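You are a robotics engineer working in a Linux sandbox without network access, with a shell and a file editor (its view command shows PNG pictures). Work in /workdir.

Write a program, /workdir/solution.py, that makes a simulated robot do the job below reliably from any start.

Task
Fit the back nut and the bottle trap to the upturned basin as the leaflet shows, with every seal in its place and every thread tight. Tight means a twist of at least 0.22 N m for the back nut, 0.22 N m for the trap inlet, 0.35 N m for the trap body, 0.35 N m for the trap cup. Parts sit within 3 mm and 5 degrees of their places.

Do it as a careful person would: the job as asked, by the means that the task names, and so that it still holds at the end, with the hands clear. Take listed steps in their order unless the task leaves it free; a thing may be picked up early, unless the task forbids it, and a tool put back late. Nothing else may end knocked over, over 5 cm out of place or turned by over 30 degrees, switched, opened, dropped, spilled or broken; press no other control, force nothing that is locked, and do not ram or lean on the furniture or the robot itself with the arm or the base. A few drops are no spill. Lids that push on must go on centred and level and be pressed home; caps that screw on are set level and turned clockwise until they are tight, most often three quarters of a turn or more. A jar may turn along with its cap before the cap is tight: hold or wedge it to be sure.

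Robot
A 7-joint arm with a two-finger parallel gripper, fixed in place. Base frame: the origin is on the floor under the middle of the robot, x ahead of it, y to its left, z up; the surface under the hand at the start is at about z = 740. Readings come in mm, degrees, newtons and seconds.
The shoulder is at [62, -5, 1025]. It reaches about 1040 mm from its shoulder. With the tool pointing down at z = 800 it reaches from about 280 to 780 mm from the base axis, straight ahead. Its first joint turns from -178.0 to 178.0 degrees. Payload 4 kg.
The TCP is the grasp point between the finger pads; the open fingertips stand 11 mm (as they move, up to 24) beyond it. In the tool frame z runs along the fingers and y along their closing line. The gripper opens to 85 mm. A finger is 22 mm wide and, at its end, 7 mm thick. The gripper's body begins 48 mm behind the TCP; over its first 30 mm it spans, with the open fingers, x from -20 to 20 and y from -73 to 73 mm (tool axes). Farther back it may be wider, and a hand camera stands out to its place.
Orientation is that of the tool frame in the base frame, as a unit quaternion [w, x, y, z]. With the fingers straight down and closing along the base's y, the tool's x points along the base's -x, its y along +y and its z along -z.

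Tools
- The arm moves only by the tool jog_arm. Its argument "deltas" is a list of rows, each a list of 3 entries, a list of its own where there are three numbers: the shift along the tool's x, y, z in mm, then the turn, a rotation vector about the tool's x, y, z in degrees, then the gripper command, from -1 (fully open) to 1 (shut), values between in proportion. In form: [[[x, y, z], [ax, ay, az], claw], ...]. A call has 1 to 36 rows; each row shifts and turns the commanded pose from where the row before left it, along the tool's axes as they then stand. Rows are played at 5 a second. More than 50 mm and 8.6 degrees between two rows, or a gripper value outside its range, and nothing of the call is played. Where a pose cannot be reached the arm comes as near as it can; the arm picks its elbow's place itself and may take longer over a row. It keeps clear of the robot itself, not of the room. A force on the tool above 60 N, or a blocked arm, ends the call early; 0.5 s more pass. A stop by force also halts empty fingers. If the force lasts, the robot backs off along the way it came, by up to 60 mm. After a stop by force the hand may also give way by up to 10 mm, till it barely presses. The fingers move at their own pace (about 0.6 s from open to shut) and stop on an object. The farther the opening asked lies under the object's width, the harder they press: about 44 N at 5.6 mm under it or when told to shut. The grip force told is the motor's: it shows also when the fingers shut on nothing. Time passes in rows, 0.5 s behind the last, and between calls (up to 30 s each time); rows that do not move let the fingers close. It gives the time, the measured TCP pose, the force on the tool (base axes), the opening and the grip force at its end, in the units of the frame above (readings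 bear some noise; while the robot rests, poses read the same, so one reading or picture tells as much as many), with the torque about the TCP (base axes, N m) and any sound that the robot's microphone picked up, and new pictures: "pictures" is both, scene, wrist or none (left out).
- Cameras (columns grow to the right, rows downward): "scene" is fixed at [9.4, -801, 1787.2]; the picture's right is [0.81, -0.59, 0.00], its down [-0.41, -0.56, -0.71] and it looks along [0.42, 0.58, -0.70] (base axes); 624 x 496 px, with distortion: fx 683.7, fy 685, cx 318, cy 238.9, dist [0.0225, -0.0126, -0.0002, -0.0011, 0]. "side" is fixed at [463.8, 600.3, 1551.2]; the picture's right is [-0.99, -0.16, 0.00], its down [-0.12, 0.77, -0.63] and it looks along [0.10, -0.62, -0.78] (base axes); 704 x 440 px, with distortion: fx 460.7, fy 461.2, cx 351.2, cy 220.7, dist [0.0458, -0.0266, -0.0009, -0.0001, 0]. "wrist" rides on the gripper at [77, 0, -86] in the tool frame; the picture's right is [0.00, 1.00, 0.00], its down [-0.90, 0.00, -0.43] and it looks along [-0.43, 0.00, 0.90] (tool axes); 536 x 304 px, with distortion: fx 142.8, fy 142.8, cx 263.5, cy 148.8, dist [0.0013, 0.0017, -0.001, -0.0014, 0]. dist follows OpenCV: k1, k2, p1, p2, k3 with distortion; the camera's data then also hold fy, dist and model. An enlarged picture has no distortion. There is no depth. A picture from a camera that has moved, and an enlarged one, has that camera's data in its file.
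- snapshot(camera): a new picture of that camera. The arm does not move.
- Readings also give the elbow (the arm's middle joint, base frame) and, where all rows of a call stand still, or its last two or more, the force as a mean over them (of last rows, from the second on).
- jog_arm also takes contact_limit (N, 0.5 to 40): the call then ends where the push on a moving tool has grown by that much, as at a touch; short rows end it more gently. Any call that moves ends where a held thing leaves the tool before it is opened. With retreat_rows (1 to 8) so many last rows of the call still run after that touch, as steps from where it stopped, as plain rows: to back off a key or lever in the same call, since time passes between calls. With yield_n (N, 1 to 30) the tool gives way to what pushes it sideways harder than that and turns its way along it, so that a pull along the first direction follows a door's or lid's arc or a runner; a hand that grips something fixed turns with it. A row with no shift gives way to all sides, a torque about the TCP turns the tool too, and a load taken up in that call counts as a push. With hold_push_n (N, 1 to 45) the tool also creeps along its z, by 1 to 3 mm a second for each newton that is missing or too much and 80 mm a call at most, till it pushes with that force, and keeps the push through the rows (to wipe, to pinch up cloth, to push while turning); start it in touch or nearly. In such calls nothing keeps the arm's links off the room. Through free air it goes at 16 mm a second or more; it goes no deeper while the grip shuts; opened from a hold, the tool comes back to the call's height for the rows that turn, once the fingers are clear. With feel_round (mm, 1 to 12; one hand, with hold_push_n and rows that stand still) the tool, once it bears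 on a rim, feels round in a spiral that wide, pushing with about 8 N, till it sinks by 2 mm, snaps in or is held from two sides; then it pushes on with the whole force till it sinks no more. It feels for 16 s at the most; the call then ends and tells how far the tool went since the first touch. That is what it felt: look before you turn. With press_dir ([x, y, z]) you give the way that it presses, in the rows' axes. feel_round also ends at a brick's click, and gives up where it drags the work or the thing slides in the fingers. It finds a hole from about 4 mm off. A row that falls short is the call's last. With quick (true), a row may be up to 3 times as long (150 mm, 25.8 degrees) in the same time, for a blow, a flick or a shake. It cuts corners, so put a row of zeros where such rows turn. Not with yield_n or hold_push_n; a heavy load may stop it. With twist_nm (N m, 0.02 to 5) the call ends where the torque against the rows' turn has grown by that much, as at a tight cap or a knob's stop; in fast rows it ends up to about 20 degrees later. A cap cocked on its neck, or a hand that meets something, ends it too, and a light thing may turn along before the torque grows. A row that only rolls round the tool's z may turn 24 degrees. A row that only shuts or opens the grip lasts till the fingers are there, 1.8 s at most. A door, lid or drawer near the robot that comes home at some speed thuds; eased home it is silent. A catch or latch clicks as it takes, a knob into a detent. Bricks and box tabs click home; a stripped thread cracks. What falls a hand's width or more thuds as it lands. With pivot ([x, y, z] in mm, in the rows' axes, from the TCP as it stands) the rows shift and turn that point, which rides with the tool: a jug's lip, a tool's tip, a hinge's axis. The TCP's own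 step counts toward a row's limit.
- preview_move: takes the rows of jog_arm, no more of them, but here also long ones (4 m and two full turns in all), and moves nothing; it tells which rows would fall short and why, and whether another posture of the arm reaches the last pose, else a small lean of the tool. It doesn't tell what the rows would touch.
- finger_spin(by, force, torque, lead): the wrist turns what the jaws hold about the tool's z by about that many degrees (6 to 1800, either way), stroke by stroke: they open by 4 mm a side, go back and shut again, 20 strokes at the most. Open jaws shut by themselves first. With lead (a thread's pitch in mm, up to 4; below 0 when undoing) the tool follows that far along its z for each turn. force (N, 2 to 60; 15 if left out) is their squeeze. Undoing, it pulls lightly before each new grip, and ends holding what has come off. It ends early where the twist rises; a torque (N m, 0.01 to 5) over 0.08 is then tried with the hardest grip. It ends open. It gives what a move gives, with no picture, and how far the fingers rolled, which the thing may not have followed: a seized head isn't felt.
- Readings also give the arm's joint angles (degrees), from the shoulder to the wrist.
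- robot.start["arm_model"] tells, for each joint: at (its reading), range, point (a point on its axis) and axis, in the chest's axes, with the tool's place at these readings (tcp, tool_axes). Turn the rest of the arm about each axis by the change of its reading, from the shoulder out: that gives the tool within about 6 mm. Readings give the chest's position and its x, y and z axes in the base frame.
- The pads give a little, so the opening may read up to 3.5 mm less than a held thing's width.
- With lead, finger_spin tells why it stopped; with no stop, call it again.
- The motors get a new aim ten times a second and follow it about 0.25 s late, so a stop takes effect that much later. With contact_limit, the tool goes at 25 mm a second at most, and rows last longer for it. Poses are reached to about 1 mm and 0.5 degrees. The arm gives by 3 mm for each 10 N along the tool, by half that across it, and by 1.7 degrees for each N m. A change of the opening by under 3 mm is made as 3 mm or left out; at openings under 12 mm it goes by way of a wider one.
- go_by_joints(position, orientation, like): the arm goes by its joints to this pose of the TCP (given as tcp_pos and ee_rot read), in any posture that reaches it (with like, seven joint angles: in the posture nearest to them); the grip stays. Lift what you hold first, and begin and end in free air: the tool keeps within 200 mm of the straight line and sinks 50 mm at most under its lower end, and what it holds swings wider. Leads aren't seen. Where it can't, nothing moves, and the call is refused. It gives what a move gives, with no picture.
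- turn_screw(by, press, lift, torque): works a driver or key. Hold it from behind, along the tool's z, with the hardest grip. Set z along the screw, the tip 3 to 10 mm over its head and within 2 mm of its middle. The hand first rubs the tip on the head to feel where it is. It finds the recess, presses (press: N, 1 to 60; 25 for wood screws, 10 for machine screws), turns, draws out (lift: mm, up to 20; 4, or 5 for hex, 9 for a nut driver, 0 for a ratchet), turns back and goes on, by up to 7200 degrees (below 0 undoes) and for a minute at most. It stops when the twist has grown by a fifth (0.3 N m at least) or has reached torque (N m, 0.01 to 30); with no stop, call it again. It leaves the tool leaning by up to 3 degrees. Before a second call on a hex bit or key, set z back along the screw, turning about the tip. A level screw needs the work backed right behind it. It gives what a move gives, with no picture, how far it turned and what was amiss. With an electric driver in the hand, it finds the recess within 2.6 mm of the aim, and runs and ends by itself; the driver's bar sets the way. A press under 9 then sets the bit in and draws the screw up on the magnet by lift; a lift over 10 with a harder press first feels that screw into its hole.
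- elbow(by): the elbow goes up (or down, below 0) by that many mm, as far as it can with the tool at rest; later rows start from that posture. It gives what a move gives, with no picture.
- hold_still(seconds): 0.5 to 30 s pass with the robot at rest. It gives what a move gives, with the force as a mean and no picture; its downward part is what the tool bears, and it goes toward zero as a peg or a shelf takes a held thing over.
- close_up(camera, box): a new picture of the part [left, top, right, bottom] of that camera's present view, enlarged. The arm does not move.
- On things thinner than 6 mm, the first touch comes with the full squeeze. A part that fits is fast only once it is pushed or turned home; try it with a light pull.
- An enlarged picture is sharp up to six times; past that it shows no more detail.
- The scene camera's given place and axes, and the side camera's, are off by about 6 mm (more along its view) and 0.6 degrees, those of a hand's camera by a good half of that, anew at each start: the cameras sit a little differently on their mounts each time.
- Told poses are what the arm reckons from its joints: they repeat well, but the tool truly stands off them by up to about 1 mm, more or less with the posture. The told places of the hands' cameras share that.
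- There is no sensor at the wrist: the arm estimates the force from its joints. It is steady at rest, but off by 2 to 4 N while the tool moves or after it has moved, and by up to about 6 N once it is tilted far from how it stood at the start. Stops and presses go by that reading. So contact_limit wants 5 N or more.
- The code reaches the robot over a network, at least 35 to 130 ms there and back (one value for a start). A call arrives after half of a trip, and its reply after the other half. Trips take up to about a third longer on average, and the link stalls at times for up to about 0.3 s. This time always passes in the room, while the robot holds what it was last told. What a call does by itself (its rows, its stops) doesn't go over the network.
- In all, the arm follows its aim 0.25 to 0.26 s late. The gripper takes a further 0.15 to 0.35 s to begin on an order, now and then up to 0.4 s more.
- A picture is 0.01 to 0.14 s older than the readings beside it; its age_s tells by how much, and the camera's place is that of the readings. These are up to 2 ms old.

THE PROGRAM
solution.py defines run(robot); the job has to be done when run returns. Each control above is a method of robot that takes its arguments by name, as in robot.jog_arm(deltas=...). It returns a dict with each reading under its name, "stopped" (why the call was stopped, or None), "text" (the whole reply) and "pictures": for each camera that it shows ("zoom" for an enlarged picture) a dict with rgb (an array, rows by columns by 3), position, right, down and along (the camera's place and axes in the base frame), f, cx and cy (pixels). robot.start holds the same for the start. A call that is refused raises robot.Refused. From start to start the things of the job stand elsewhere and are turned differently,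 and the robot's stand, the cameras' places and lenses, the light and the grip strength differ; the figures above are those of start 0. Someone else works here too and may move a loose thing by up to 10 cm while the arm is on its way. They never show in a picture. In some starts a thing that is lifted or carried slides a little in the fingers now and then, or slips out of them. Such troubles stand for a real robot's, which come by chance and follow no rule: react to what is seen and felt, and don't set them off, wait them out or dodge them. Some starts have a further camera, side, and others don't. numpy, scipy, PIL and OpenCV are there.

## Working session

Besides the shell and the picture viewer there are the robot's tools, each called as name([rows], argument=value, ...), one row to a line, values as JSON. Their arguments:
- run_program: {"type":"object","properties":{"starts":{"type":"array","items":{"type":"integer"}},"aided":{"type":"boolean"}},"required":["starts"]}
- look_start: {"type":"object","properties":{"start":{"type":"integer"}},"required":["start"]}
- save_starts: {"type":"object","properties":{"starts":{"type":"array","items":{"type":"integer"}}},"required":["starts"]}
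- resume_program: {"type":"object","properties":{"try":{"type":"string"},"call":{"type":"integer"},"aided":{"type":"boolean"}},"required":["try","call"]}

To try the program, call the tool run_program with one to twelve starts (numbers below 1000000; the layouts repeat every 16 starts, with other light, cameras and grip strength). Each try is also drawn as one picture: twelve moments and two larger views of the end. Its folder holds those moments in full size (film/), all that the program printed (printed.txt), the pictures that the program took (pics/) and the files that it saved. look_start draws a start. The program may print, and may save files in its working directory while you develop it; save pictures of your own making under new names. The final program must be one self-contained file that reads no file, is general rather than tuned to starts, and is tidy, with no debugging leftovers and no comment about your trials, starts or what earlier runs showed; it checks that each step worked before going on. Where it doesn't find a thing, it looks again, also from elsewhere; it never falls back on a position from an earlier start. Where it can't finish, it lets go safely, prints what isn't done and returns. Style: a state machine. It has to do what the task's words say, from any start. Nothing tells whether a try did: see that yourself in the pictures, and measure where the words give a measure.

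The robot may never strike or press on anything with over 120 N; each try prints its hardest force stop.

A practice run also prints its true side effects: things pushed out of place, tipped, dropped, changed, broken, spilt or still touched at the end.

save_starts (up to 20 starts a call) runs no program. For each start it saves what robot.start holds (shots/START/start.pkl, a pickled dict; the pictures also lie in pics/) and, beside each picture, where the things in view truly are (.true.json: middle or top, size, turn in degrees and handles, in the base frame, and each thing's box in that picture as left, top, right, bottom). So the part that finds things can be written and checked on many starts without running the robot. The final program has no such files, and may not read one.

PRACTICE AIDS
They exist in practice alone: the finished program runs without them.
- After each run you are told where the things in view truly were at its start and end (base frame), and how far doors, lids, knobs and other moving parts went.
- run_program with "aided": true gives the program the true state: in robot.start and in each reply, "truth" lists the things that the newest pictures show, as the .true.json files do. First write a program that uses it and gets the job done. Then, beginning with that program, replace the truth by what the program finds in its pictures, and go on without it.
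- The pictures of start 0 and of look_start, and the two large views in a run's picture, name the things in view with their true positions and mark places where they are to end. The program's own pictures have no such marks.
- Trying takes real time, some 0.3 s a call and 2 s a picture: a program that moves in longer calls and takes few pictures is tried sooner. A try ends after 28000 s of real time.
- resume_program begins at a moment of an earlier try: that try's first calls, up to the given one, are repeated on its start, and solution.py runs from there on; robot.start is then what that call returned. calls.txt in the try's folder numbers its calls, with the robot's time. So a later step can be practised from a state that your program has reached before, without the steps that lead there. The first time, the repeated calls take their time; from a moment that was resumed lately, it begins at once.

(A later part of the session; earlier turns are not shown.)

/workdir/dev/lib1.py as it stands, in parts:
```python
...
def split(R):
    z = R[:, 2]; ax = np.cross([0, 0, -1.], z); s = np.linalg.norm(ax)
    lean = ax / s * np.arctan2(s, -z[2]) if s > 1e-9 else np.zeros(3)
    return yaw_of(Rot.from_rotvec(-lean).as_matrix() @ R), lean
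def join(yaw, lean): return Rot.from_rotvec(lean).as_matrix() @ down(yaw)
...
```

```bash
cd /workdir; ls; cat dev/lib0.py dev/lib1.py
```

```text
dev
pics
runs
shots
solution.py
start0
import numpy as np, cv2, pickle, time
from scipy.spatial.transform import Rotation as Rot
np.set_printoptions(precision=2, suppress=True, linewidth=160)
R0 = np.diag([-1., 1., -1.])
CAM = np.array([77., 0, -86])
def rz(a): return Rot.from_euler('z', a, degrees=True).as_matrix()
def ry(a): return Rot.from_euler('y', a, degrees=True).as_matrix()
def rx(a): return Rot.from_euler('x', a, degrees=True).as_matrix()
def down(yaw): return rz(yaw) @ R0
def claw_for(w): return float(np.clip(1 - 2 * w / 85., -1, 1))
def project(pic, P):
    d = np.asarray(P, float) - pic['position']
    z = d @ pic['along']
    return np.stack([pic['cx'] + pic['f'] * (d @ pic['right']) / z, pic['cy'] + pic.get('fy', pic['f']) * (d @ pic['down']) / z], -1)
class Arm:
    def __init__(s, robot):
        s.r = robot; s.claw = -1.; s.truth = {}; s.n = 0; s.log=[]
        s.take(robot.start)
    def take(s, r, say=None):
        if 'tcp_pos' in r:
            s.p = np.array(r['tcp_pos'], float); q = r['ee_rot']
            s.R = Rot.from_quat([q[1], q[2], q[3], q[0]]).as_matrix()
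            s.last = r
        for t in r.get('truth') or []: s.truth[t['name']] = t
        if say: print('--', say, '|', r['text'].replace('\n', ' | ').split('| elbow')[0], '||', r['text'].split('chest axes')[-1].split('\n',1)[1:] , r['stopped'])
        return r
    def rows(s, p, R, step=40., turn=8., claw=None):
        p = np.asarray(p, float)
        rv = Rot.from_matrix(s.R.T @ R).as_rotvec(degrees=True)
        n = max(1, int(np.ceil(max(np.linalg.norm(p - s.p) / step, np.linalg.norm(rv) / turn))))
        out = []; Rk = s.R
        for k in range(n):
            out.append([list(map(float, Rk.T @ (p - s.p) / n)), list(map(float, rv / n)), s.claw])
            Rk = Rk @ Rot.from_rotvec(rv / n, degrees=True).as_matrix()
        return out
    def move(s, p, R=None, step=40., turn=8., say=None, **kw):
        R = s.R if R is None else R
        rows = s.rows(p, R, step, turn)
        for i in range(0, len(rows), 36):
            r = s.take(s.r.jog_arm(deltas=rows[i:i + 36], **kw), say)
            if r['stopped']: break
        return r
    def grip(s, w, say=None):
        s.claw = claw_for(w)
        return s.take(s.r.jog_arm(deltas=[[[0, 0, 0], [0, 0, 0], s.claw]]), say)
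    def snap(s, cam='wrist'):
        return s.take(s.r.snapshot(camera=cam))['pictures'][cam]
    def zoom(s, P, rad, name, cam='wrist'):
        if cam == 'wrist':
            pic = dict(position=s.p + s.R @ CAM, right=s.R[:, 1], down=s.R @ [-.9027, 0, -.4304], along=s.R @ [-.4304, 0, .9027], f=s.r.start['pictures']['wrist']['f'] if 'wrist' in s.r.start['pictures'] else 142.8, cx=265, cy=150)
            W, H = 536, 304
        else:
            pic = s.fixed[cam]; H, W = pic['rgb'].shape[:2]
        u, v = project(pic, P); z = (np.asarray(P) - pic['position']) @ pic['along']
        h = rad * pic['f'] / z
        r = s.take(s.r.close_up(camera=cam, box=[int(max(0, u - h)), int(max(0, v - h)), int(min(W, u + h)), int(min(H, v + h))]))
        z = r['pictures']['zoom']
        cv2.imwrite(name + '.png', z['rgb'][:, :, ::-1]); pickle.dump(dict(z, p=s.p, R=s.R, truth=s.truth), open(name + '.pkl', 'wb'))
        return z
def quat(R):
    q = Rot.from_matrix(R).as_quat(); return [float(q[3]), float(q[0]), float(q[1]), float(q[2])]
def rerr(Ra, Rb): return Rot.from_matrix(Rb @ Ra.T).as_rotvec(degrees=True)
def tip(w): return 11 + 57.15 * (np.sqrt(1 - ((w / 2 - 5.4) / 57.15) ** 2) - .76)
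def brief(r):
    t = r['text'].split('\n')
    return ' | '.join(l for l in t if not l.startswith(('elbow', 'chest', 'joint', 'ee_rot')))
def take(s, r, say=None):
    if 'tcp_pos' in r:
        s.p = np.array(r['tcp_pos'], float); q = r['ee_rot']
        s.R = Rot.from_quat([q[1], q[2], q[3], q[0]]).as_matrix()
        s.last = r
    for t in r.get('truth') or []: s.truth[t['name']] = t
    if say: print('--', say, '|', brief(r), '| q7', s.last['joint angles'][6], '| stopped', r['stopped'])
    return r
Arm.take = take
def tr(a, n):
    t = a.truth[n]; print('   truth', n, t['centre'], t['size'], 'yaw', t['yaw'], 'tilt', t['tilt'], t['foot_top_z'])
def brief(r):
    t = r['text'].split('\n')
    s = ' | '.join(l for l in t if not l.startswith(('elbow', 'chest', 'joint', 'ee_rot', 'mean force', 'clock')))
    for k, v in (('tcp_pos: ', 'p'), ('contact_force: ', 'F'), ('moment: ', 'M'), ('grip_width: ', 'w'), ('grip_force: ', 'g'), ('the force on the tool changed by as much as was asked', 'TOUCH'), ("; the commanded pose now lies on the row's line, as far along as the tool got", '')): s = s.replace(k, v)
    return s
def take(s, r, say=None):
    s.n += 1
    if 'tcp_pos' in r:
        s.p = np.array(r['tcp_pos'], float); q = r['ee_rot']
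        s.R = Rot.from_quat([q[1], q[2], q[3], q[0]]).as_matrix()
        s.last = r
    for t in r.get('truth') or []: s.truth[t['name']] = t
    if say: print('#%d' % (s.n - 1), say, '|', brief(r), '| q7', s.last['joint angles'][6])
    return r
Arm.take = take
def tr(a, n):
    t = a.truth[n]; print('   truth', n, t['centre'], 'yaw', t['yaw'], 'tilt', t['tilt'], t['foot_top_z'])
def pick(a, n, od, ztip, yaw=-90, squeeze=20, c=None):
    c = np.array(a.truth[n]['centre']) if c is None else c; R = down(yaw)
    a.move([a.p[0], a.p[1], max(a.p[2], HI[0])]); a.grip(min(85, od + 12))
    a.move([c[0], c[1], a.p[2]], R)
    z = ztip + tip(od)
    a.move([c[0], c[1], z + 20], R)
    a.move([c[0], c[1], z], R, step=10)
    a.grip(od - squeeze, 'grip ' + n)
    p0 = a.p.copy()
    a.move([c[0], c[1], z + 20], R, step=10)
    a.move([c[0], c[1], HI[0]], R)
    return p0
def goto(a, p, R, **k):
    a.move(p, R, **k)
    for i in range(3):
        if np.abs(a.p - p).max() < .45: break
        a.move(p, R)
HI = [930]
def outside(a, P, name, rad=60):
    a.zoom(P, rad, name, 'scene')
def yaw_of(R): return float(np.degrees(np.arctan2(-R[1, 0], -R[0, 0])))
def curve(a, n, step, count):
    for k in range(count):
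        r = a.take(a.r.jog_arm(deltas=[[[0, 0, 0], [0, 0, step], a.claw]], pictures='wrist' if k % 4 == 3 else 'none'))
        extra = [l for l in r['text'].split('\n') if not l.startswith(('elbow', 'chest', 'joint', 'ee_rot', 'mean', 'clock', 'tcp', 'contact', 'moment', 'grip'))]
        print('%.0f:%.2f' % (yaw_of(a.R), r['moment'][2]), ('(%d,%d)' % (a.truth[n]['yaw'], a.truth[n]['centre'][2]) if k % 4 == 3 else ''), *extra, end=' ')
    print()
SH = np.array([60., 0, 1025]); L1, L2, L3 = 420.8, 314.4, 309.5
def unit(v): return v / np.linalg.norm(v)
def wrap(a): return (a + 180) % 360 - 180
def turn_between(a, b, axis): return np.degrees(np.arctan2(np.cross(a, b) @ axis, a @ b))
def posture(p, R):
    d = np.asarray(p, float) - L3 * R[:, 2] - SH; D = min(np.linalg.norm(d), L1 + L2 - .1); az = np.arctan2(d[1], d[0])
    q4 = np.pi - np.arccos((L1**2 + L2**2 - D**2) / (2 * L1 * L2))
    q2 = np.arctan2(np.hypot(d[0], d[1]), d[2]) - np.arccos((L1**2 + D**2 - L2**2) / (2 * L1 * D))
    f = np.array([np.cos(az) * np.sin(q2 + q4), np.sin(az) * np.sin(q2 + q4), np.cos(q2 + q4)])
    n = np.array([-np.sin(az), np.cos(az), 0]); a6 = unit(np.cross(f, R[:, 2]))
    return np.array([np.degrees(az), np.degrees(q2), 0, np.degrees(q4), turn_between(n, a6, -f), np.degrees(np.arccos(f @ R[:, 2])), wrap(180 + turn_between(a6, R[:, 1], -R[:, 2]))])
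def split(R):
    z = R[:, 2]; ax = np.cross([0, 0, -1.], z); s = np.linalg.norm(ax)
    lean = ax / s * np.arctan2(s, -z[2]) if s > 1e-9 else np.zeros(3)
    return yaw_of(Rot.from_rotvec(-lean).as_matrix() @ R), lean
def join(yaw, lean): return Rot.from_rotvec(lean).as_matrix() @ down(yaw)
def rows(s, p, R, step=40., turn=8., claw=None):
    p = np.asarray(p, float); y0, l0 = split(s.R); y1, l1 = split(R)
    dy = wrap(y1 - y0)
    if abs(dy) > 5:
        q0 = posture(s.p, s.R)[6]; q0 = s.last['joint angles'][6] + wrap(q0 - s.last['joint angles'][6])
        dy += 360 * round((posture(p, R)[6] - q0 - dy) / 360)
    n = max(1, int(np.ceil(max(np.linalg.norm(p - s.p) / step, np.hypot(dy, np.degrees(np.linalg.norm(l1 - l0))) * 1.05 / turn))))
    out = []; Rk = s.R
    for k in range(1, n + 1):
        Rn = join(y0 + dy * k / n, l0 + (l1 - l0) * k / n)
        out.append([list(map(float, Rk.T @ (p - s.p) / n)), list(map(float, Rot.from_matrix(Rk.T @ Rn).as_rotvec(degrees=True))), s.claw]); Rk = Rn
    return out
Arm.rows = rows
```

```bash
cd /workdir; cat dev/e17.py dev/e15.py dev/e10.py; ls shots/0 shots/0/pics; cat shots/0/pics/*scene.true.json | head -80
```

```text
Z=np.array([0,0,1.])
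def wg(r): return '%.1f/%.1f'%(r['grip_width'],r['grip_force'])+(' STOP('+r['stopped'][17:45]+')' if r['stopped'] else '')
def st(a,n,c): t=a.truth[n]; return '[%+d %+d z%d t%d]'%(t['centre'][0]-c[0],t['centre'][1]-c[1],t['centre'][2],t['tilt'])
def path(a,pts,R,step):
    rows=[]; p=a.p.copy()
    for q in pts:
        k=max(1,int(np.ceil(np.linalg.norm(q-p)/step))); rows+=[[list(map(float,a.R.T@(q-p)/k)),[0,0,0],a.claw]]*k; p=q
    return a.take(a.r.jog_arm(deltas=rows))
def scoop(a,n,rp,phi,N):
    c=np.array(a.truth[n]['centre'])*[1,1,0]; d=-unit(c); ph=np.radians(phi); w=30
    z=-(np.cos(ph)*Z+np.sin(ph)*d); e=-np.cos(ph)*d+np.sin(ph)*Z; R=np.c_[np.cross(e,z),e,z]
    P=lambda r,h: c+d*r+Z*h+e*w/2-z*tip(w)
    a.grip(w); a.move(P(rp+6,800),R); goto(a,P(rp+6,756.5),R,step=10)
    path(a,[P(rp-1,756.5),P(rp-3.5,761),P(rp-7,764.5),P(rp-12,765)],R,1.5); a.move(P(rp,790),R); a.zoom(c+Z*762,40,N+'a')
    return '%s phi%d %s'%(n[:3],phi,st(a,n,c)),c
def pinch(a,n,ro,ri,h,d,zt,N,touch=False):
    t=a.truth[n]; c=np.array(t['centre']); th=np.radians(t['tilt']); mid=(ro+np.sqrt(ri**2-121))/2
    g=c+d*mid*np.cos(th)+Z*(mid*np.sin(th)-h/2+zt); R=np.c_[np.cross(-d,-Z),-d,-Z]
    lean=np.radians(max(0,(np.hypot(g[0],g[1])-740)/4)); R=Rot.from_rotvec(np.cross(d,-Z)*lean).as_matrix()@R
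    p=g-R[:,2]*tip(16)
    a.grip(17); a.move(p+Z*25,R)
    if touch: a.move(p+Z*6,R); a.move(p-Z*5,R,step=2,contact_limit=5)
    else: goto(a,p,R,step=8)
    r=a.grip(0); a.zoom(c,40,N+'b'); s=' | pinch tip %.1f %s %s'%(a.p[2]-tip(16),wg(r),st(a,n,c))
    r=a.move(a.p+Z*40,R,step=10); r=a.take(a.r.hold_still(seconds=3)); a.zoom(c+Z*40,40,N+'c'); s+=' lift %s %s'%(wg(r),st(a,n,c))
    return s, a.truth[n]['centre'][2]>785
def run(robot):
    a = Arm(robot); T=dict(a.truth); k0=int(sum(T['red seal']['centre']))
    a.take(robot.go_by_joints(position=[500,50,950], orientation=quat(down(-90)), like=[7,25,0,75,0,80,83]))
    for n,rp,ro,ri,h in [('red seal',19.75,21.65,17,5),('green seal',26.5,28.6,25,4)]:
        R=down(-90); N=n.split()[0]; c=a.truth[n]['centre']
        a.move([a.p[0],a.p[1],900]); a.move([c[0]-50,c[1],900],R); a.snap()
        for k in range(3):
            s,c=scoop(a,n,rp,[35,45,25][(k+k0)%3],N+str(k)); print(s)
            if a.truth[n]['tilt']>4: break
        d=-unit(c); s,ok=pinch(a,n,ro,ri,h,d,-1,N+'p'); print(s)
        if not ok: continue
        B=np.array(a.truth['seal board']['centre'])+[-10 if h==5 else 30,25*(1 if h==5 else -1),0]; dc=(B-a.truth[n]['centre'])*[1,1,0]
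        a.move(a.p+dc); a.move(a.p-Z*35); a.move(a.p-Z*30,step=2,contact_limit=5); a.grip(17); a.move(a.p+Z*30); a.snap(); print('   flat',st(a,n,B))
        for k in range(2):
            s,ok=pinch(a,n,ro,ri,h,d,0,N+'q%d'%k,True); print(s)
            if ok: a.move(a.p-Z*30); a.move(a.p-Z*15,step=2,contact_limit=5)
            a.grip(17); a.move(a.p+Z*30); a.snap()
def spin(a,n,tq,N,cnt=4):
    for k in range(cnt):
        r=a.take(a.r.finger_spin(by=1440,force=20,torque=tq,lead=2.3),'spin')
        a.zoom(a.p-[0,0,20],45,N+'_s%d'%(k)); tr(a,n)
        if 'rose' in r['text']: break
    a.claw=claw_for(a.last['grip_width'])
def run(robot):
    a = Arm(robot); a.claw=-1; a.n=116; S=np.array([618.3,-50.2,0]); Z=np.array([0,0,1.])
    a.move([618,-50,960]); a.move([500,-250,960],down(-90)); a.snap(); a.fixed={'scene':a.snap('scene'),'side':a.snap('side')}
    n='trap body'; t=a.truth[n]; c=np.array(t['centre']); o=rz(t['yaw'])[:,0]; u=rz(t['yaw']-90)[:,0]; al=np.radians(35)
    z=-(np.cos(al)*Z+np.sin(al)*u); x=np.cos(al)*u-np.sin(al)*Z; R=np.c_[x,np.cross(z,x),z]; P=c+2*u+2*z
    print(posture(P,R))
    a.move(P-z*60+[0,0,60],R); a.move(P-z*60,R); goto(a,P,R,step=15); a.zoom(c,50,'f0')
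    a.grip(0,'grip'); a.zoom(c,50,'f1'); tr(a,n); Rg=a.R.copy(); Pg=a.p.copy()
    a.move(P+[0,0,45],R,say='up'); a.zoom(a.p,50,'f2'); tr(a,n)
    Q=np.array([520,-360,777.]); d=-u; d=u; z2=np.cos(al)*d-np.sin(al)*Z; x2=np.cos(al)*Z+np.sin(al)*d; R2=np.c_[x2,np.cross(z2,x2),z2]
    print(posture(Q,R2))
    a.move(Q+[0,0,35],R2,say='turned'); a.zoom(a.p,50,'f3'); tr(a,n)
    a.move(Q+[0,0,12],R2); a.move(Q-[0,0,10],R2,step=2,contact_limit=6,say='down'); a.zoom(a.p,50,'f4'); tr(a,n)
    assert a.truth[n]['tilt']<5
    a.grip(85); a.move(a.p-z2*60,R2,step=15); a.zoom(Q,50,'f5'); tr(a,n)
    t=a.truth[n]; o=rz(t['yaw'])[:,0]; c=np.array(t['centre'])-11.5*o
    a.move(a.p+[0,0,80]); yaw=t['yaw']; yaw=yaw if wrap(yaw)<-10 else yaw-180
    HI[0]=990; p0=pick(a,n,48,796.5,yaw=yaw,c=c); off=p0[2]-740; R=down(yaw+wrap(-90-t['yaw']))
    a.move([S[0],S[1],990],R); goto(a,np.array([S[0],S[1],890+off+6]),R)
    a.zoom(S+[0,0,910],50,'b_1'); tr(a,n); assert a.last['grip_width']>40
    a.move([S[0],S[1],850+off],R,step=2,contact_limit=6,say='down'); print('bottom',a.p[2]-off); a.zoom(S+[0,0,910],50,'b_2'); tr(a,n)
    spin(a,n,.5,'b'); a.move([S[0],S[1],1010]); a.move([S[0],S[1],1010],down(-90)); a.zoom(S+[0,0,930],40,'b_t'); a.zoom(S+[0,0,900],60,'b_u','side')
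    top=a.truth[n]['foot_top_z'][1]; HI[0]=1030
    n='dip tube'; p0=pick(a,n,31.6,782); off=p0[2]-740; R=down(-90)
    a.move([S[0],S[1],1030],R); goto(a,np.array([S[0],S[1],top+off+6]),R); a.zoom(S+[0,0,950],45,'t_1'); tr(a,n); assert a.last['grip_width']>25
    for f in (6,20,38):
        a.move([S[0],S[1],870+off],R,step=2,contact_limit=f,say='down'); print('bottom',a.p[2]-off); a.zoom(S+[0,0,940],45,'t_%02d'%f); tr(a,n)
        goto(a,a.p+[0,0,.01],R)
    a.grip(45); a.move([S[0],S[1],1030]); a.zoom(S+[0,0,940],45,'t_t'); tr(a,n); a.zoom(S+[0,0,920],60,'t_u','side')
    top=a.truth[n]['foot_top_z'][1]
    n='trap cup'; p0=pick(a,n,58,760); off=p0[2]-740
    a.move([S[0],S[1],1030],R); goto(a,np.array([S[0],S[1],top+off+6]),R); a.zoom(S+[0,0,960],50,'c_1'); tr(a,n)
    a.move([S[0],S[1],890+off],R,step=2,contact_limit=6,say='down'); print('bottom',a.p[2]-off); a.zoom(S+[0,0,950],50,'c_2'); tr(a,n)
    spin(a,n,.5,'c'); a.move([S[0],S[1],1040]); a.zoom(S+[0,0,920],80,'c_u','side'); tr(a,'trap body'); tr(a,'trap inlet')
def soft_pick(a,n,od,w,zt,yaw,N):
    c=np.array(a.truth[n]['centre']); R=down(yaw)
    a.move([a.p[0],a.p[1],max(a.p[2],HI[0])]); a.grip(od+10); a.move([c[0],c[1],a.p[2]],R)
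    z=zt+tip(od if n!='blue seal' else w)
    a.move([c[0],c[1],z+20],R); goto(a,np.array([c[0],c[1],z]),R,step=10)
    a.grip(w,'grip '+n); p0=a.p.copy()
    a.move([c[0],c[1],z+12],R,step=1.5,say='lift'); a.zoom(c+[0,0,12],35,N+'_0'); tr(a,n)
    a.move([c[0],c[1],HI[0]],R,say='up'); a.zoom(a.p-[0,0,20],35,N+'_00'); tr(a,n)
    return p0
def run(robot):
    a = Arm(robot); a.claw=claw_for(66); a.n=58
    S=np.array([618.3,-50.2,854.7]); n='blue seal'
    a.move([a.p[0],a.p[1],930]); a.move([600,0,1000],down(-30)); a.fixed={'scene':a.snap('scene'),'side':a.snap('side')}
    p0=soft_pick(a,n,38,23,743,-20,'b'); off=p0[2]-740; R=a.R
    a.move([S[0],S[1],930],R); goto(a,np.array([S[0],S[1],S[2]+off+4]),R)
    a.zoom(S,40,'b_1'); tr(a,n)
    a.move([S[0],S[1],840+off],R,step=2,contact_limit=5,say='down'); print('bottom',a.p[2]-off)
    a.zoom(S,40,'b_2'); tr(a,n)
    a.grip(46,'open');a.zoom(S,40,'b_3'); tr(a,n);  a.move([S[0],S[1],900],step=10)
    a.zoom(S,40,'b_4'); tr(a,n); a.zoom(S,35,'b_5','side')
    a.grip(22)
    for f in (6,30):
        a.move([S[0],S[1],S[2]+tip(22)+12],step=10)
        a.move([S[0],S[1],S[2]+tip(22)-12],step=2,contact_limit=f,say='push'); print('tip',a.p[2]-tip(22))
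        goto(a,np.array([S[0],S[1],S[2]+tip(22)+25]),R); a.zoom(S,40,'b_p%02d'%f); tr(a,n)
    n='trap inlet'
    p0=pick(a,n,54,745); off=p0[2]-740; R=down(-30)
    a.move([S[0],S[1],930],R); goto(a,np.array([S[0],S[1],S[2]+off+9]),R)
    a.zoom(S,45,'i_1'); tr(a,n)
    a.move([S[0],S[1],830+off],R,step=2,contact_limit=6,say='down'); print('bottom',a.p[2]-off)
    for k in range(3):
        r=a.take(robot.finger_spin(by=1440,force=20,torque=.45,lead=2.3),'spin'); print(r['clock'])
        a.zoom(S,45,'i_s%d'%(k)); tr(a,n); tr(a,'blue seal')
        if 'rose' in r['text']: break
    a.claw=claw_for(a.last['grip_width']); HI[0]=960
    a.move([S[0],S[1],960]); a.zoom(S+[0,0,10],40,'i_t','side')
    n='red seal'
    p0=soft_pick(a,n,43,31,759,-90,'r'); off=p0[2]-760; R=down(-90); z=a.truth['trap inlet']['foot_top_z'][1]
    a.move([S[0],S[1],960],R); goto(a,np.array([S[0],S[1],z+off+8]),R)
    a.zoom(S+[0,0,40],40,'r_1'); tr(a,n)
    a.move([S[0],S[1],830+off],R,step=2,contact_limit=5,say='down'); print('bottom',a.p[2]-off)
    a.zoom(S+[0,0,40],40,'r_2'); tr(a,n)
    a.grip(48,'open'); a.zoom(S+[0,0,30],40,'r_3'); tr(a,n); a.move([S[0],S[1],960],step=10)
    a.zoom(S+[0,0,20],40,'r_4'); tr(a,n); a.zoom(S+[0,0,10],40,'r_5','side')
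shots/0:
pics
start.pkl

shots/0/pics:
000_scene.json
000_scene.png
000_scene.true.json
000_side.json
000_side.png
000_side.true.json
000_wrist.json
000_wrist.png
000_wrist.true.json
{"time_s": 0.0, "things": [{"name": "thick black washer", "centre": [571.0, 219.0, 764.0], "size": [55.0, 55.0, 8.0], "yaw": -92.0, "tilt": 0, "foot_top_z": [760.0, 768.0], "box": [243, 194, 268, 213]}, {"name": "white washer", "centre": [664.0, 316.0, 762.0], "size": [55.0, 55.0, 4.0], "yaw": -92.0, "tilt": 0, "foot_top_z": [760.0, 764.0], "box": [256, 159, 279, 175]}, {"name": "blue seal", "centre": [475.0, 61.0, 745.0], "size": [38.0, 38.0, 11.0], "yaw": 49.0, "tilt": 0, "foot_top_z": [740.0, 751.0], "box": [248, 260, 267, 275]}, {"name": "red seal", "centre": [574.0, 319.0, 762.0], "size": [43.0, 43.0, 5.0], "yaw": -92.0, "tilt": 0, "foot_top_z": [760.0, 765.0], "box": [225, 173, 244, 187]}, {"name": "dip tube", "centre": [512.0, -140.0, 770.0], "size": [31.0, 31.0, 60.0], "yaw": 90.0, "tilt": 0, "foot_top_z": [740.0, 800.0], "box": [320, 298, 338, 330]}, {"name": "green seal", "centre": [751.0, 213.0, 762.0], "size": [57.0, 57.0, 4.0], "yaw": -92.0, "tilt": 0, "foot_top_z": [760.0, 764.0], "box": [310, 167, 335, 185]}, {"name": "back nut", "centre": [623.0, 139.0, 747.0], "size": [55.0, 55.0, 15.0], "yaw": 149.0, "tilt": 0, "foot_top_z": [740.0, 755.0], "box": [282, 209, 308, 231]}, {"name": "trap inlet", "centre": [668.0, -427.0, 763.0], "size": [52.0, 52.0, 47.0], "yaw": -65.0, "tilt": 0, "foot_top_z": [740.0, 787.0], "box": [479, 365, 512, 400]}, {"name": "trap body", "centre": [571.0, -342.0, 767.0], "size": [77.0, 54.0, 70.0], "yaw": 109.0, "tilt": 90, "foot_top_z": [740.0, 794.0], "box": [400, 352, 450, 400]}, {"name": "trap cup", "centre": [496.0, -227.0, 764.0], "size": [58.0, 58.0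, 48.0], "yaw": -95.0, "tilt": 0, "foot_top_z": [740.0, 788.0], "box": [335, 332, 367, 371]}]}
```

View /workdir/start0/pics/000_scene.png

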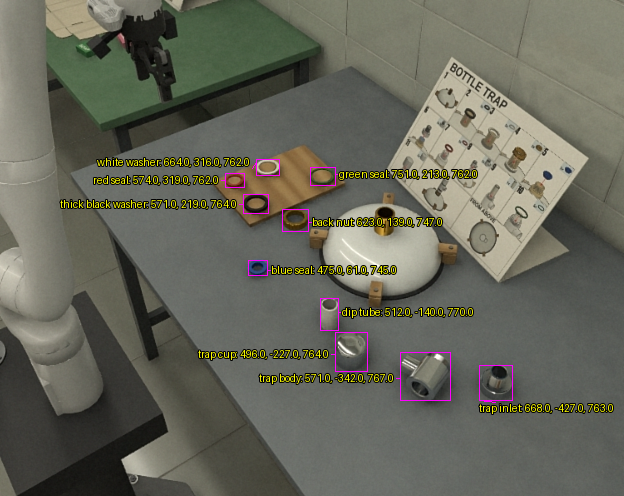

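View /workdir/start0/pics/000_wrist.png

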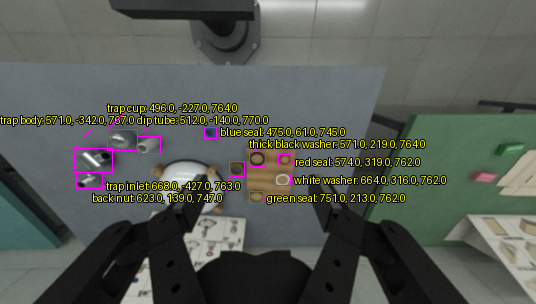

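```bash
cd /workdir; python3 - <<'E'
import json,pickle,glob
import numpy as np
for s in range(32):
    d=pickle.load(open(f'shots/{s}/start.pkl','rb'))
    T={}
    for f in glob.glob(f'shots/{s}/pics/*.true.json'):
        for t in json.load(open(f))['things']: T[t['name']]=t
    if s==0: print(list(T)); print(d.keys()); print({k:(v if k!='rgb' else v.shape) for k,v in d['pictures']['scene'].items()}); print(d['arm_model'])
    print(s, np.round(d['tcp_pos']), np.round(d['pictures']['scene']['position']), list(d['pictures']), ' '.join('%s(%d,%d%s)'%(n.split()[-1][:3] if n.split()[-1] not in('seal','washer') else n.split()[-2][:3],t['centre'][0],t['centre'][1],',t%d'%t['tilt'] if t['tilt'] and n!='trap body' else '') for n,t in T.items()))
E
```

```text
['thick black washer', 'white washer', 'blue seal', 'red seal', 'dip tube', 'green seal', 'back nut', 'trap inlet', 'trap body', 'trap cup']
dict_keys(['stopped', 'text', 'clock', 'tcp_pos', 'ee_rot', 'contact_force', 'moment', 'grip_width', 'grip_force', 'joint angles', 'elbow', 'chest position', 'chest axes', 'pictures', 'arm_model'])
{'position': array([   9.4, -801. , 1787.2]), 'right': array([ 0.8069, -0.5907,  0.    ]), 'down': array([-0.4131, -0.5643, -0.7148]), 'along': array([ 0.4222,  0.5768, -0.6994]), 'f': 683.7, 'cx': 318.0, 'cy': 238.9, 'fy': 685.0, 'dist': array([ 0.0225, -0.0126, -0.0002, -0.0011,  0.    ]), 'model': 'radial', 'age_s': 0.052, 'rgb': (496, 624, 3)}
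{'at': [27.12, 13.5, -10.56, 76.94, 2.45, 89.76, 142.58], 'range': [[-175.0, 175.0], [-126.0, 126.0], [-175.0, 175.0], [2.0, 145.0], [-175.0, 175.0], [-117.0, 117.0], [-175.0, 175.0]], 'point': [[60.0, 0.0, -128.4], [62.4, -4.8, 0.0], [109.1, 11.9, 204.6], [148.9, 39.4, 409.4], [310.6, 171.1, 408.8], [394.7, 235.5, 408.4], [394.6, 235.7, 241.0]], 'axis': [[0.0, 0.0, 1.0], [-0.4558, 0.8901, 0.0], [-0.2078, -0.1064, -0.9724], [-0.6068, 0.7937, 0.0428], [-0.7944, -0.6074, 0.004], [-0.6074, 0.7944, 0.0001], [-0.0001, -0.0002, 1.0]], 'slides': [False, False, False, False, False, False, False], 'tcp': [394.6, 235.7, 98.9], 'tool_axes': [[-1.0, 0.0003, -0.0001], [0.0003, 1.0, 0.0002], [0.0001, 0.0002, -1.0]]}
0 [ 394.  236. 1124.] [   9. -801. 1787.] ['scene', 'wrist', 'side'] bla(571,219) whi(664,316) blu(475,61) red(574,319) tub(512,-140) gre(751,213) nut(623,139) inl(668,-427) bod(571,-342) cup(496,-227)
1 [ 399. -291. 1098.] [-100.  868. 1627.] ['scene', 'wrist', 'side'] bla(532,165) whi(612,274) blu(720,38) red(522,265) tub(453,-228) gre(711,184) nut(416,210) inl(701,-365) bod(510,-432) cup(738,-524)
2 [ 334.  258. 1097.] [ 109. -652. 1375.] ['scene', 'wrist', 'side'] bla(429,154) whi(531,243) blu(702,109) red(441,254) tub(575,-218) gre(608,133) nut(680,203,t14) inl(711,-253) bod(581,-336) cup(494,-214) boa(525,193)
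3 [ 460.  -12. 1053.] [ 326.  528. 1592.] ['scene', 'wrist', 'side'] bla(518,160) whi(570,284) blu(765,62) red(485,255) tub(698,-261) gre(688,220) nut(645,334) inl(365,-53) bod(468,-341) cup(409,-225) boa(586,237)
4 [ 455.  -64. 1128.] [ 249.  561. 1551.] ['scene', 'wrist', 'side'] bla(492,147) whi(597,230) blu(678,33) red(509,246) tub(419,-333) gre(669,117) nut(724,262,t16) inl(449,-252) bod(517,-445) cup(613,-337)
5 [ 237. -292. 1132.] [ 218. -921. 1462.] ['scene', 'wrist', 'side'] bla(549,108) whi(619,223) blu(407,-152) red(530,206) tub(495,-434) gre(726,142) nut(624,140) inl(616,-578) bod(506,-336) cup(687,-339)
6 [ 471.  272. 1035.] [ 396. -668. 1628.] ['scene', 'wrist', 'side'] bla(533,189) whi(610,300) blu(659,114) red(521,288) tub(672,-233) gre(712,212) nut(587,108) inl(617,-505) bod(528,-372) cup(904,-280) boa(616,250)
7 [ 442. -126. 1071.] [  16. -650. 1522.] ['scene', 'wrist', 'side'] bla(522,51) whi(616,148) blu(405,-72) red(526,151) tub(531,-320) gre(702,45) nut(492,271) inl(460,-274) bod(691,-422) cup(507,-439) boa(614,98)
8 [ 447. -310. 1063.] [ 230.  531. 1731.] ['scene', 'wrist', 'side'] bla(511,161) whi(580,276) blu(479,73) red(492,259) tub(674,-319) gre(688,195) nut(613,420) inl(622,-230) bod(541,-322) cup(752,-390)
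9 [ 459.  -25. 1035.] [ 151. -683. 1491.] ['scene', 'wrist', 'side'] bla(496,116) whi(573,227) blu(566,75,t33) red(484,216) tub(698,-351) gre(674,138) nut(714,220,t20) inl(650,-280) bod(496,-181) cup(641,-467) boa(579,177)
10 [ 235. -294. 1112.] [ -15.  498. 1431.] ['scene', 'wrist', 'side'] bla(449,172) whi(555,255) blu(450,12) red(466,270) tub(668,-401) gre(627,142) nut(708,219,t13) inl(486,-385) bod(671,-492) cup(601,-321)
11 [ 480. -256. 1028.] [ 297.  692. 1391.] ['scene', 'wrist', 'side'] bla(550,119) whi(648,210) blu(412,14) red(559,218) tub(581,-334) gre(729,103) nut(427,178) inl(490,-332) bod(752,-414) cup(440,-64)
12 [ 440. -134. 1128.] [ -90. -861. 1872.] ['scene', 'wrist', 'side'] bla(492,199) whi(608,268) blu(404,-18) red(522,295) tub(653,-561) gre(664,145) nut(627,82) inl(460,-247) bod(710,-377) cup(609,-390)
13 [ 420.  186. 1121.] [  27. -608. 1379.] ['scene', 'wrist', 'side'] bla(484,77) whi(566,184) blu(490,284) red(477,177) tub(627,-290) gre(664,91) nut(721,324) inl(491,-83) bod(660,-375) cup(461,-174) boa(570,134)
14 [ 326. -324. 1037.] [  90.  414. 1730.] ['scene', 'wrist', 'side'] bla(557,134) whi(633,245) blu(350,174) red(544,233) tub(362,-179) gre(736,159) nut(744,332) inl(470,-407) bod(670,-461) cup(679,-341)
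15 [ 502. -117. 1029.] [  92.  948. 1644.] ['scene', 'wrist', 'side'] bla(614,200) whi(701,303) blu(529,130) red(611,300) tub(750,-193) gre(794,206) nut(666,411) inl(658,-192) bod(524,-140) cup(630,-313)
16 [ 448.  101. 1038.] [  55. -745. 1860.] ['scene', 'wrist', 'side'] bla(571,219) whi(664,316) blu(475,61) red(574,319) tub(512,-140) gre(751,213) nut(623,139) inl(668,-427) bod(571,-342) cup(496,-227) boa(662,266)
17 [ 444.  313. 1041.] [ 393. -943. 1500.] ['scene', 'wrist', 'side'] bla(533,165) whi(612,274) blu(720,38) red(522,264) tub(453,-228) gre(712,183) nut(416,210) inl(701,-366) bod(510,-432) cup(738,-524) boa(617,224)
18 [ 458.   42. 1040.] [ 245. -724. 1369.] ['scene', 'wrist', 'side'] bla(429,154) whi(531,243) blu(702,109) red(441,254) tub(575,-218) gre(608,133) nut(680,203,t14) inl(711,-253) bod(581,-336) cup(494,-214) boa(525,193)
19 [ 357. -296. 1028.] [ 215.  632. 1430.] ['scene', 'wrist', 'side'] bla(518,160) whi(570,284) blu(765,62) red(485,255) tub(698,-261) gre(688,220) nut(645,334) inl(365,-53) bod(468,-341) cup(409,-225)
20 [ 416.   43. 1113.] [ 196. -797. 1469.] ['scene', 'wrist', 'side'] bla(492,147) whi(597,230) blu(678,33) red(509,246) tub(419,-333) gre(669,117) nut(724,262,t16) inl(449,-252) bod(517,-445) cup(613,-337) boa(589,181)
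21 [ 473. -114. 1102.] [ 137. -738. 1621.] ['scene', 'wrist', 'side'] bla(549,108) whi(619,223) blu(407,-152) red(530,206) tub(495,-434) gre(726,142) nut(624,140) inl(616,-578) bod(506,-336) cup(687,-339)
22 [ 298.  230. 1132.] [ 424.  647. 1478.] ['scene', 'wrist', 'side'] bla(533,189) whi(610,300) blu(659,114) red(521,288) tub(672,-233) gre(712,212) nut(587,108) inl(617,-505) bod(528,-372) cup(904,-280)
23 [ 486.  243. 1041.] [ 217. -943. 1859.] ['scene', 'wrist', 'side'] bla(522,51) whi(616,148) blu(405,-72) red(526,151) tub(531,-320) gre(702,45) nut(492,271) inl(460,-274) bod(691,-422) cup(507,-439) boa(614,98)
24 [ 449.  -98. 1041.] [ 105.  529. 1665.] ['scene', 'wrist', 'side'] bla(511,161) whi(580,276) blu(479,73) red(492,259) tub(674,-319) gre(688,195) nut(613,420) inl(622,-230) bod(541,-322) cup(752,-390)
25 [ 377. -264. 1095.] [ 488.  624. 1407.] ['scene', 'wrist', 'side'] bla(496,117) whi(573,227) blu(566,75,t33) red(484,216) tub(699,-351) gre(674,139) nut(714,221,t20) inl(650,-280) bod(496,-181) cup(641,-467)
26 [ 439.  138. 1115.] [  19. -685. 1997.] ['scene', 'wrist', 'side'] bla(449,171) whi(555,255) blu(450,12) red(466,270) tub(668,-401) gre(627,141) nut(708,218,t13) inl(485,-385) bod(671,-492) cup(601,-322) boa(547,206)
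27 [ 431. -160. 1076.] [ 298.  600. 1528.] ['scene', 'wrist', 'side'] bla(550,119) whi(648,210) blu(412,14) red(559,218) tub(581,-334) gre(729,103) nut(427,178) inl(490,-332) bod(752,-414) cup(440,-64)
28 [ 433.  -73. 1075.] [  92. -879. 1404.] ['scene', 'wrist', 'side'] bla(492,199) whi(608,267) blu(404,-19) red(523,295) tub(653,-561) gre(664,145) nut(627,82) inl(460,-247) bod(710,-377) cup(608,-390)
29 [ 455.  -68. 1082.] [ 440.  566. 1612.] ['scene', 'wrist', 'side'] bla(484,77) whi(566,184) blu(490,284) red(477,177) tub(627,-290) gre(664,91) nut(721,324) inl(491,-83) bod(660,-375) cup(461,-174) boa(570,134)
30 [ 426.  173. 1105.] [-280. -824. 1772.] ['scene', 'wrist', 'side'] bla(557,134) whi(633,245) blu(350,174) red(544,233) tub(362,-179) gre(736,158) nut(744,332) inl(469,-407) bod(670,-461) cup(679,-341) boa(640,195)
31 [ 374.   41. 1131.] [ 393. -601. 1518.] ['scene', 'wrist', 'side'] bla(614,200) whi(701,303) blu(529,130) red(611,300) tub(750,-193) gre(794,206) nut(666,411) inl(658,-192) bod(524,-140) cup(630,-313)
```

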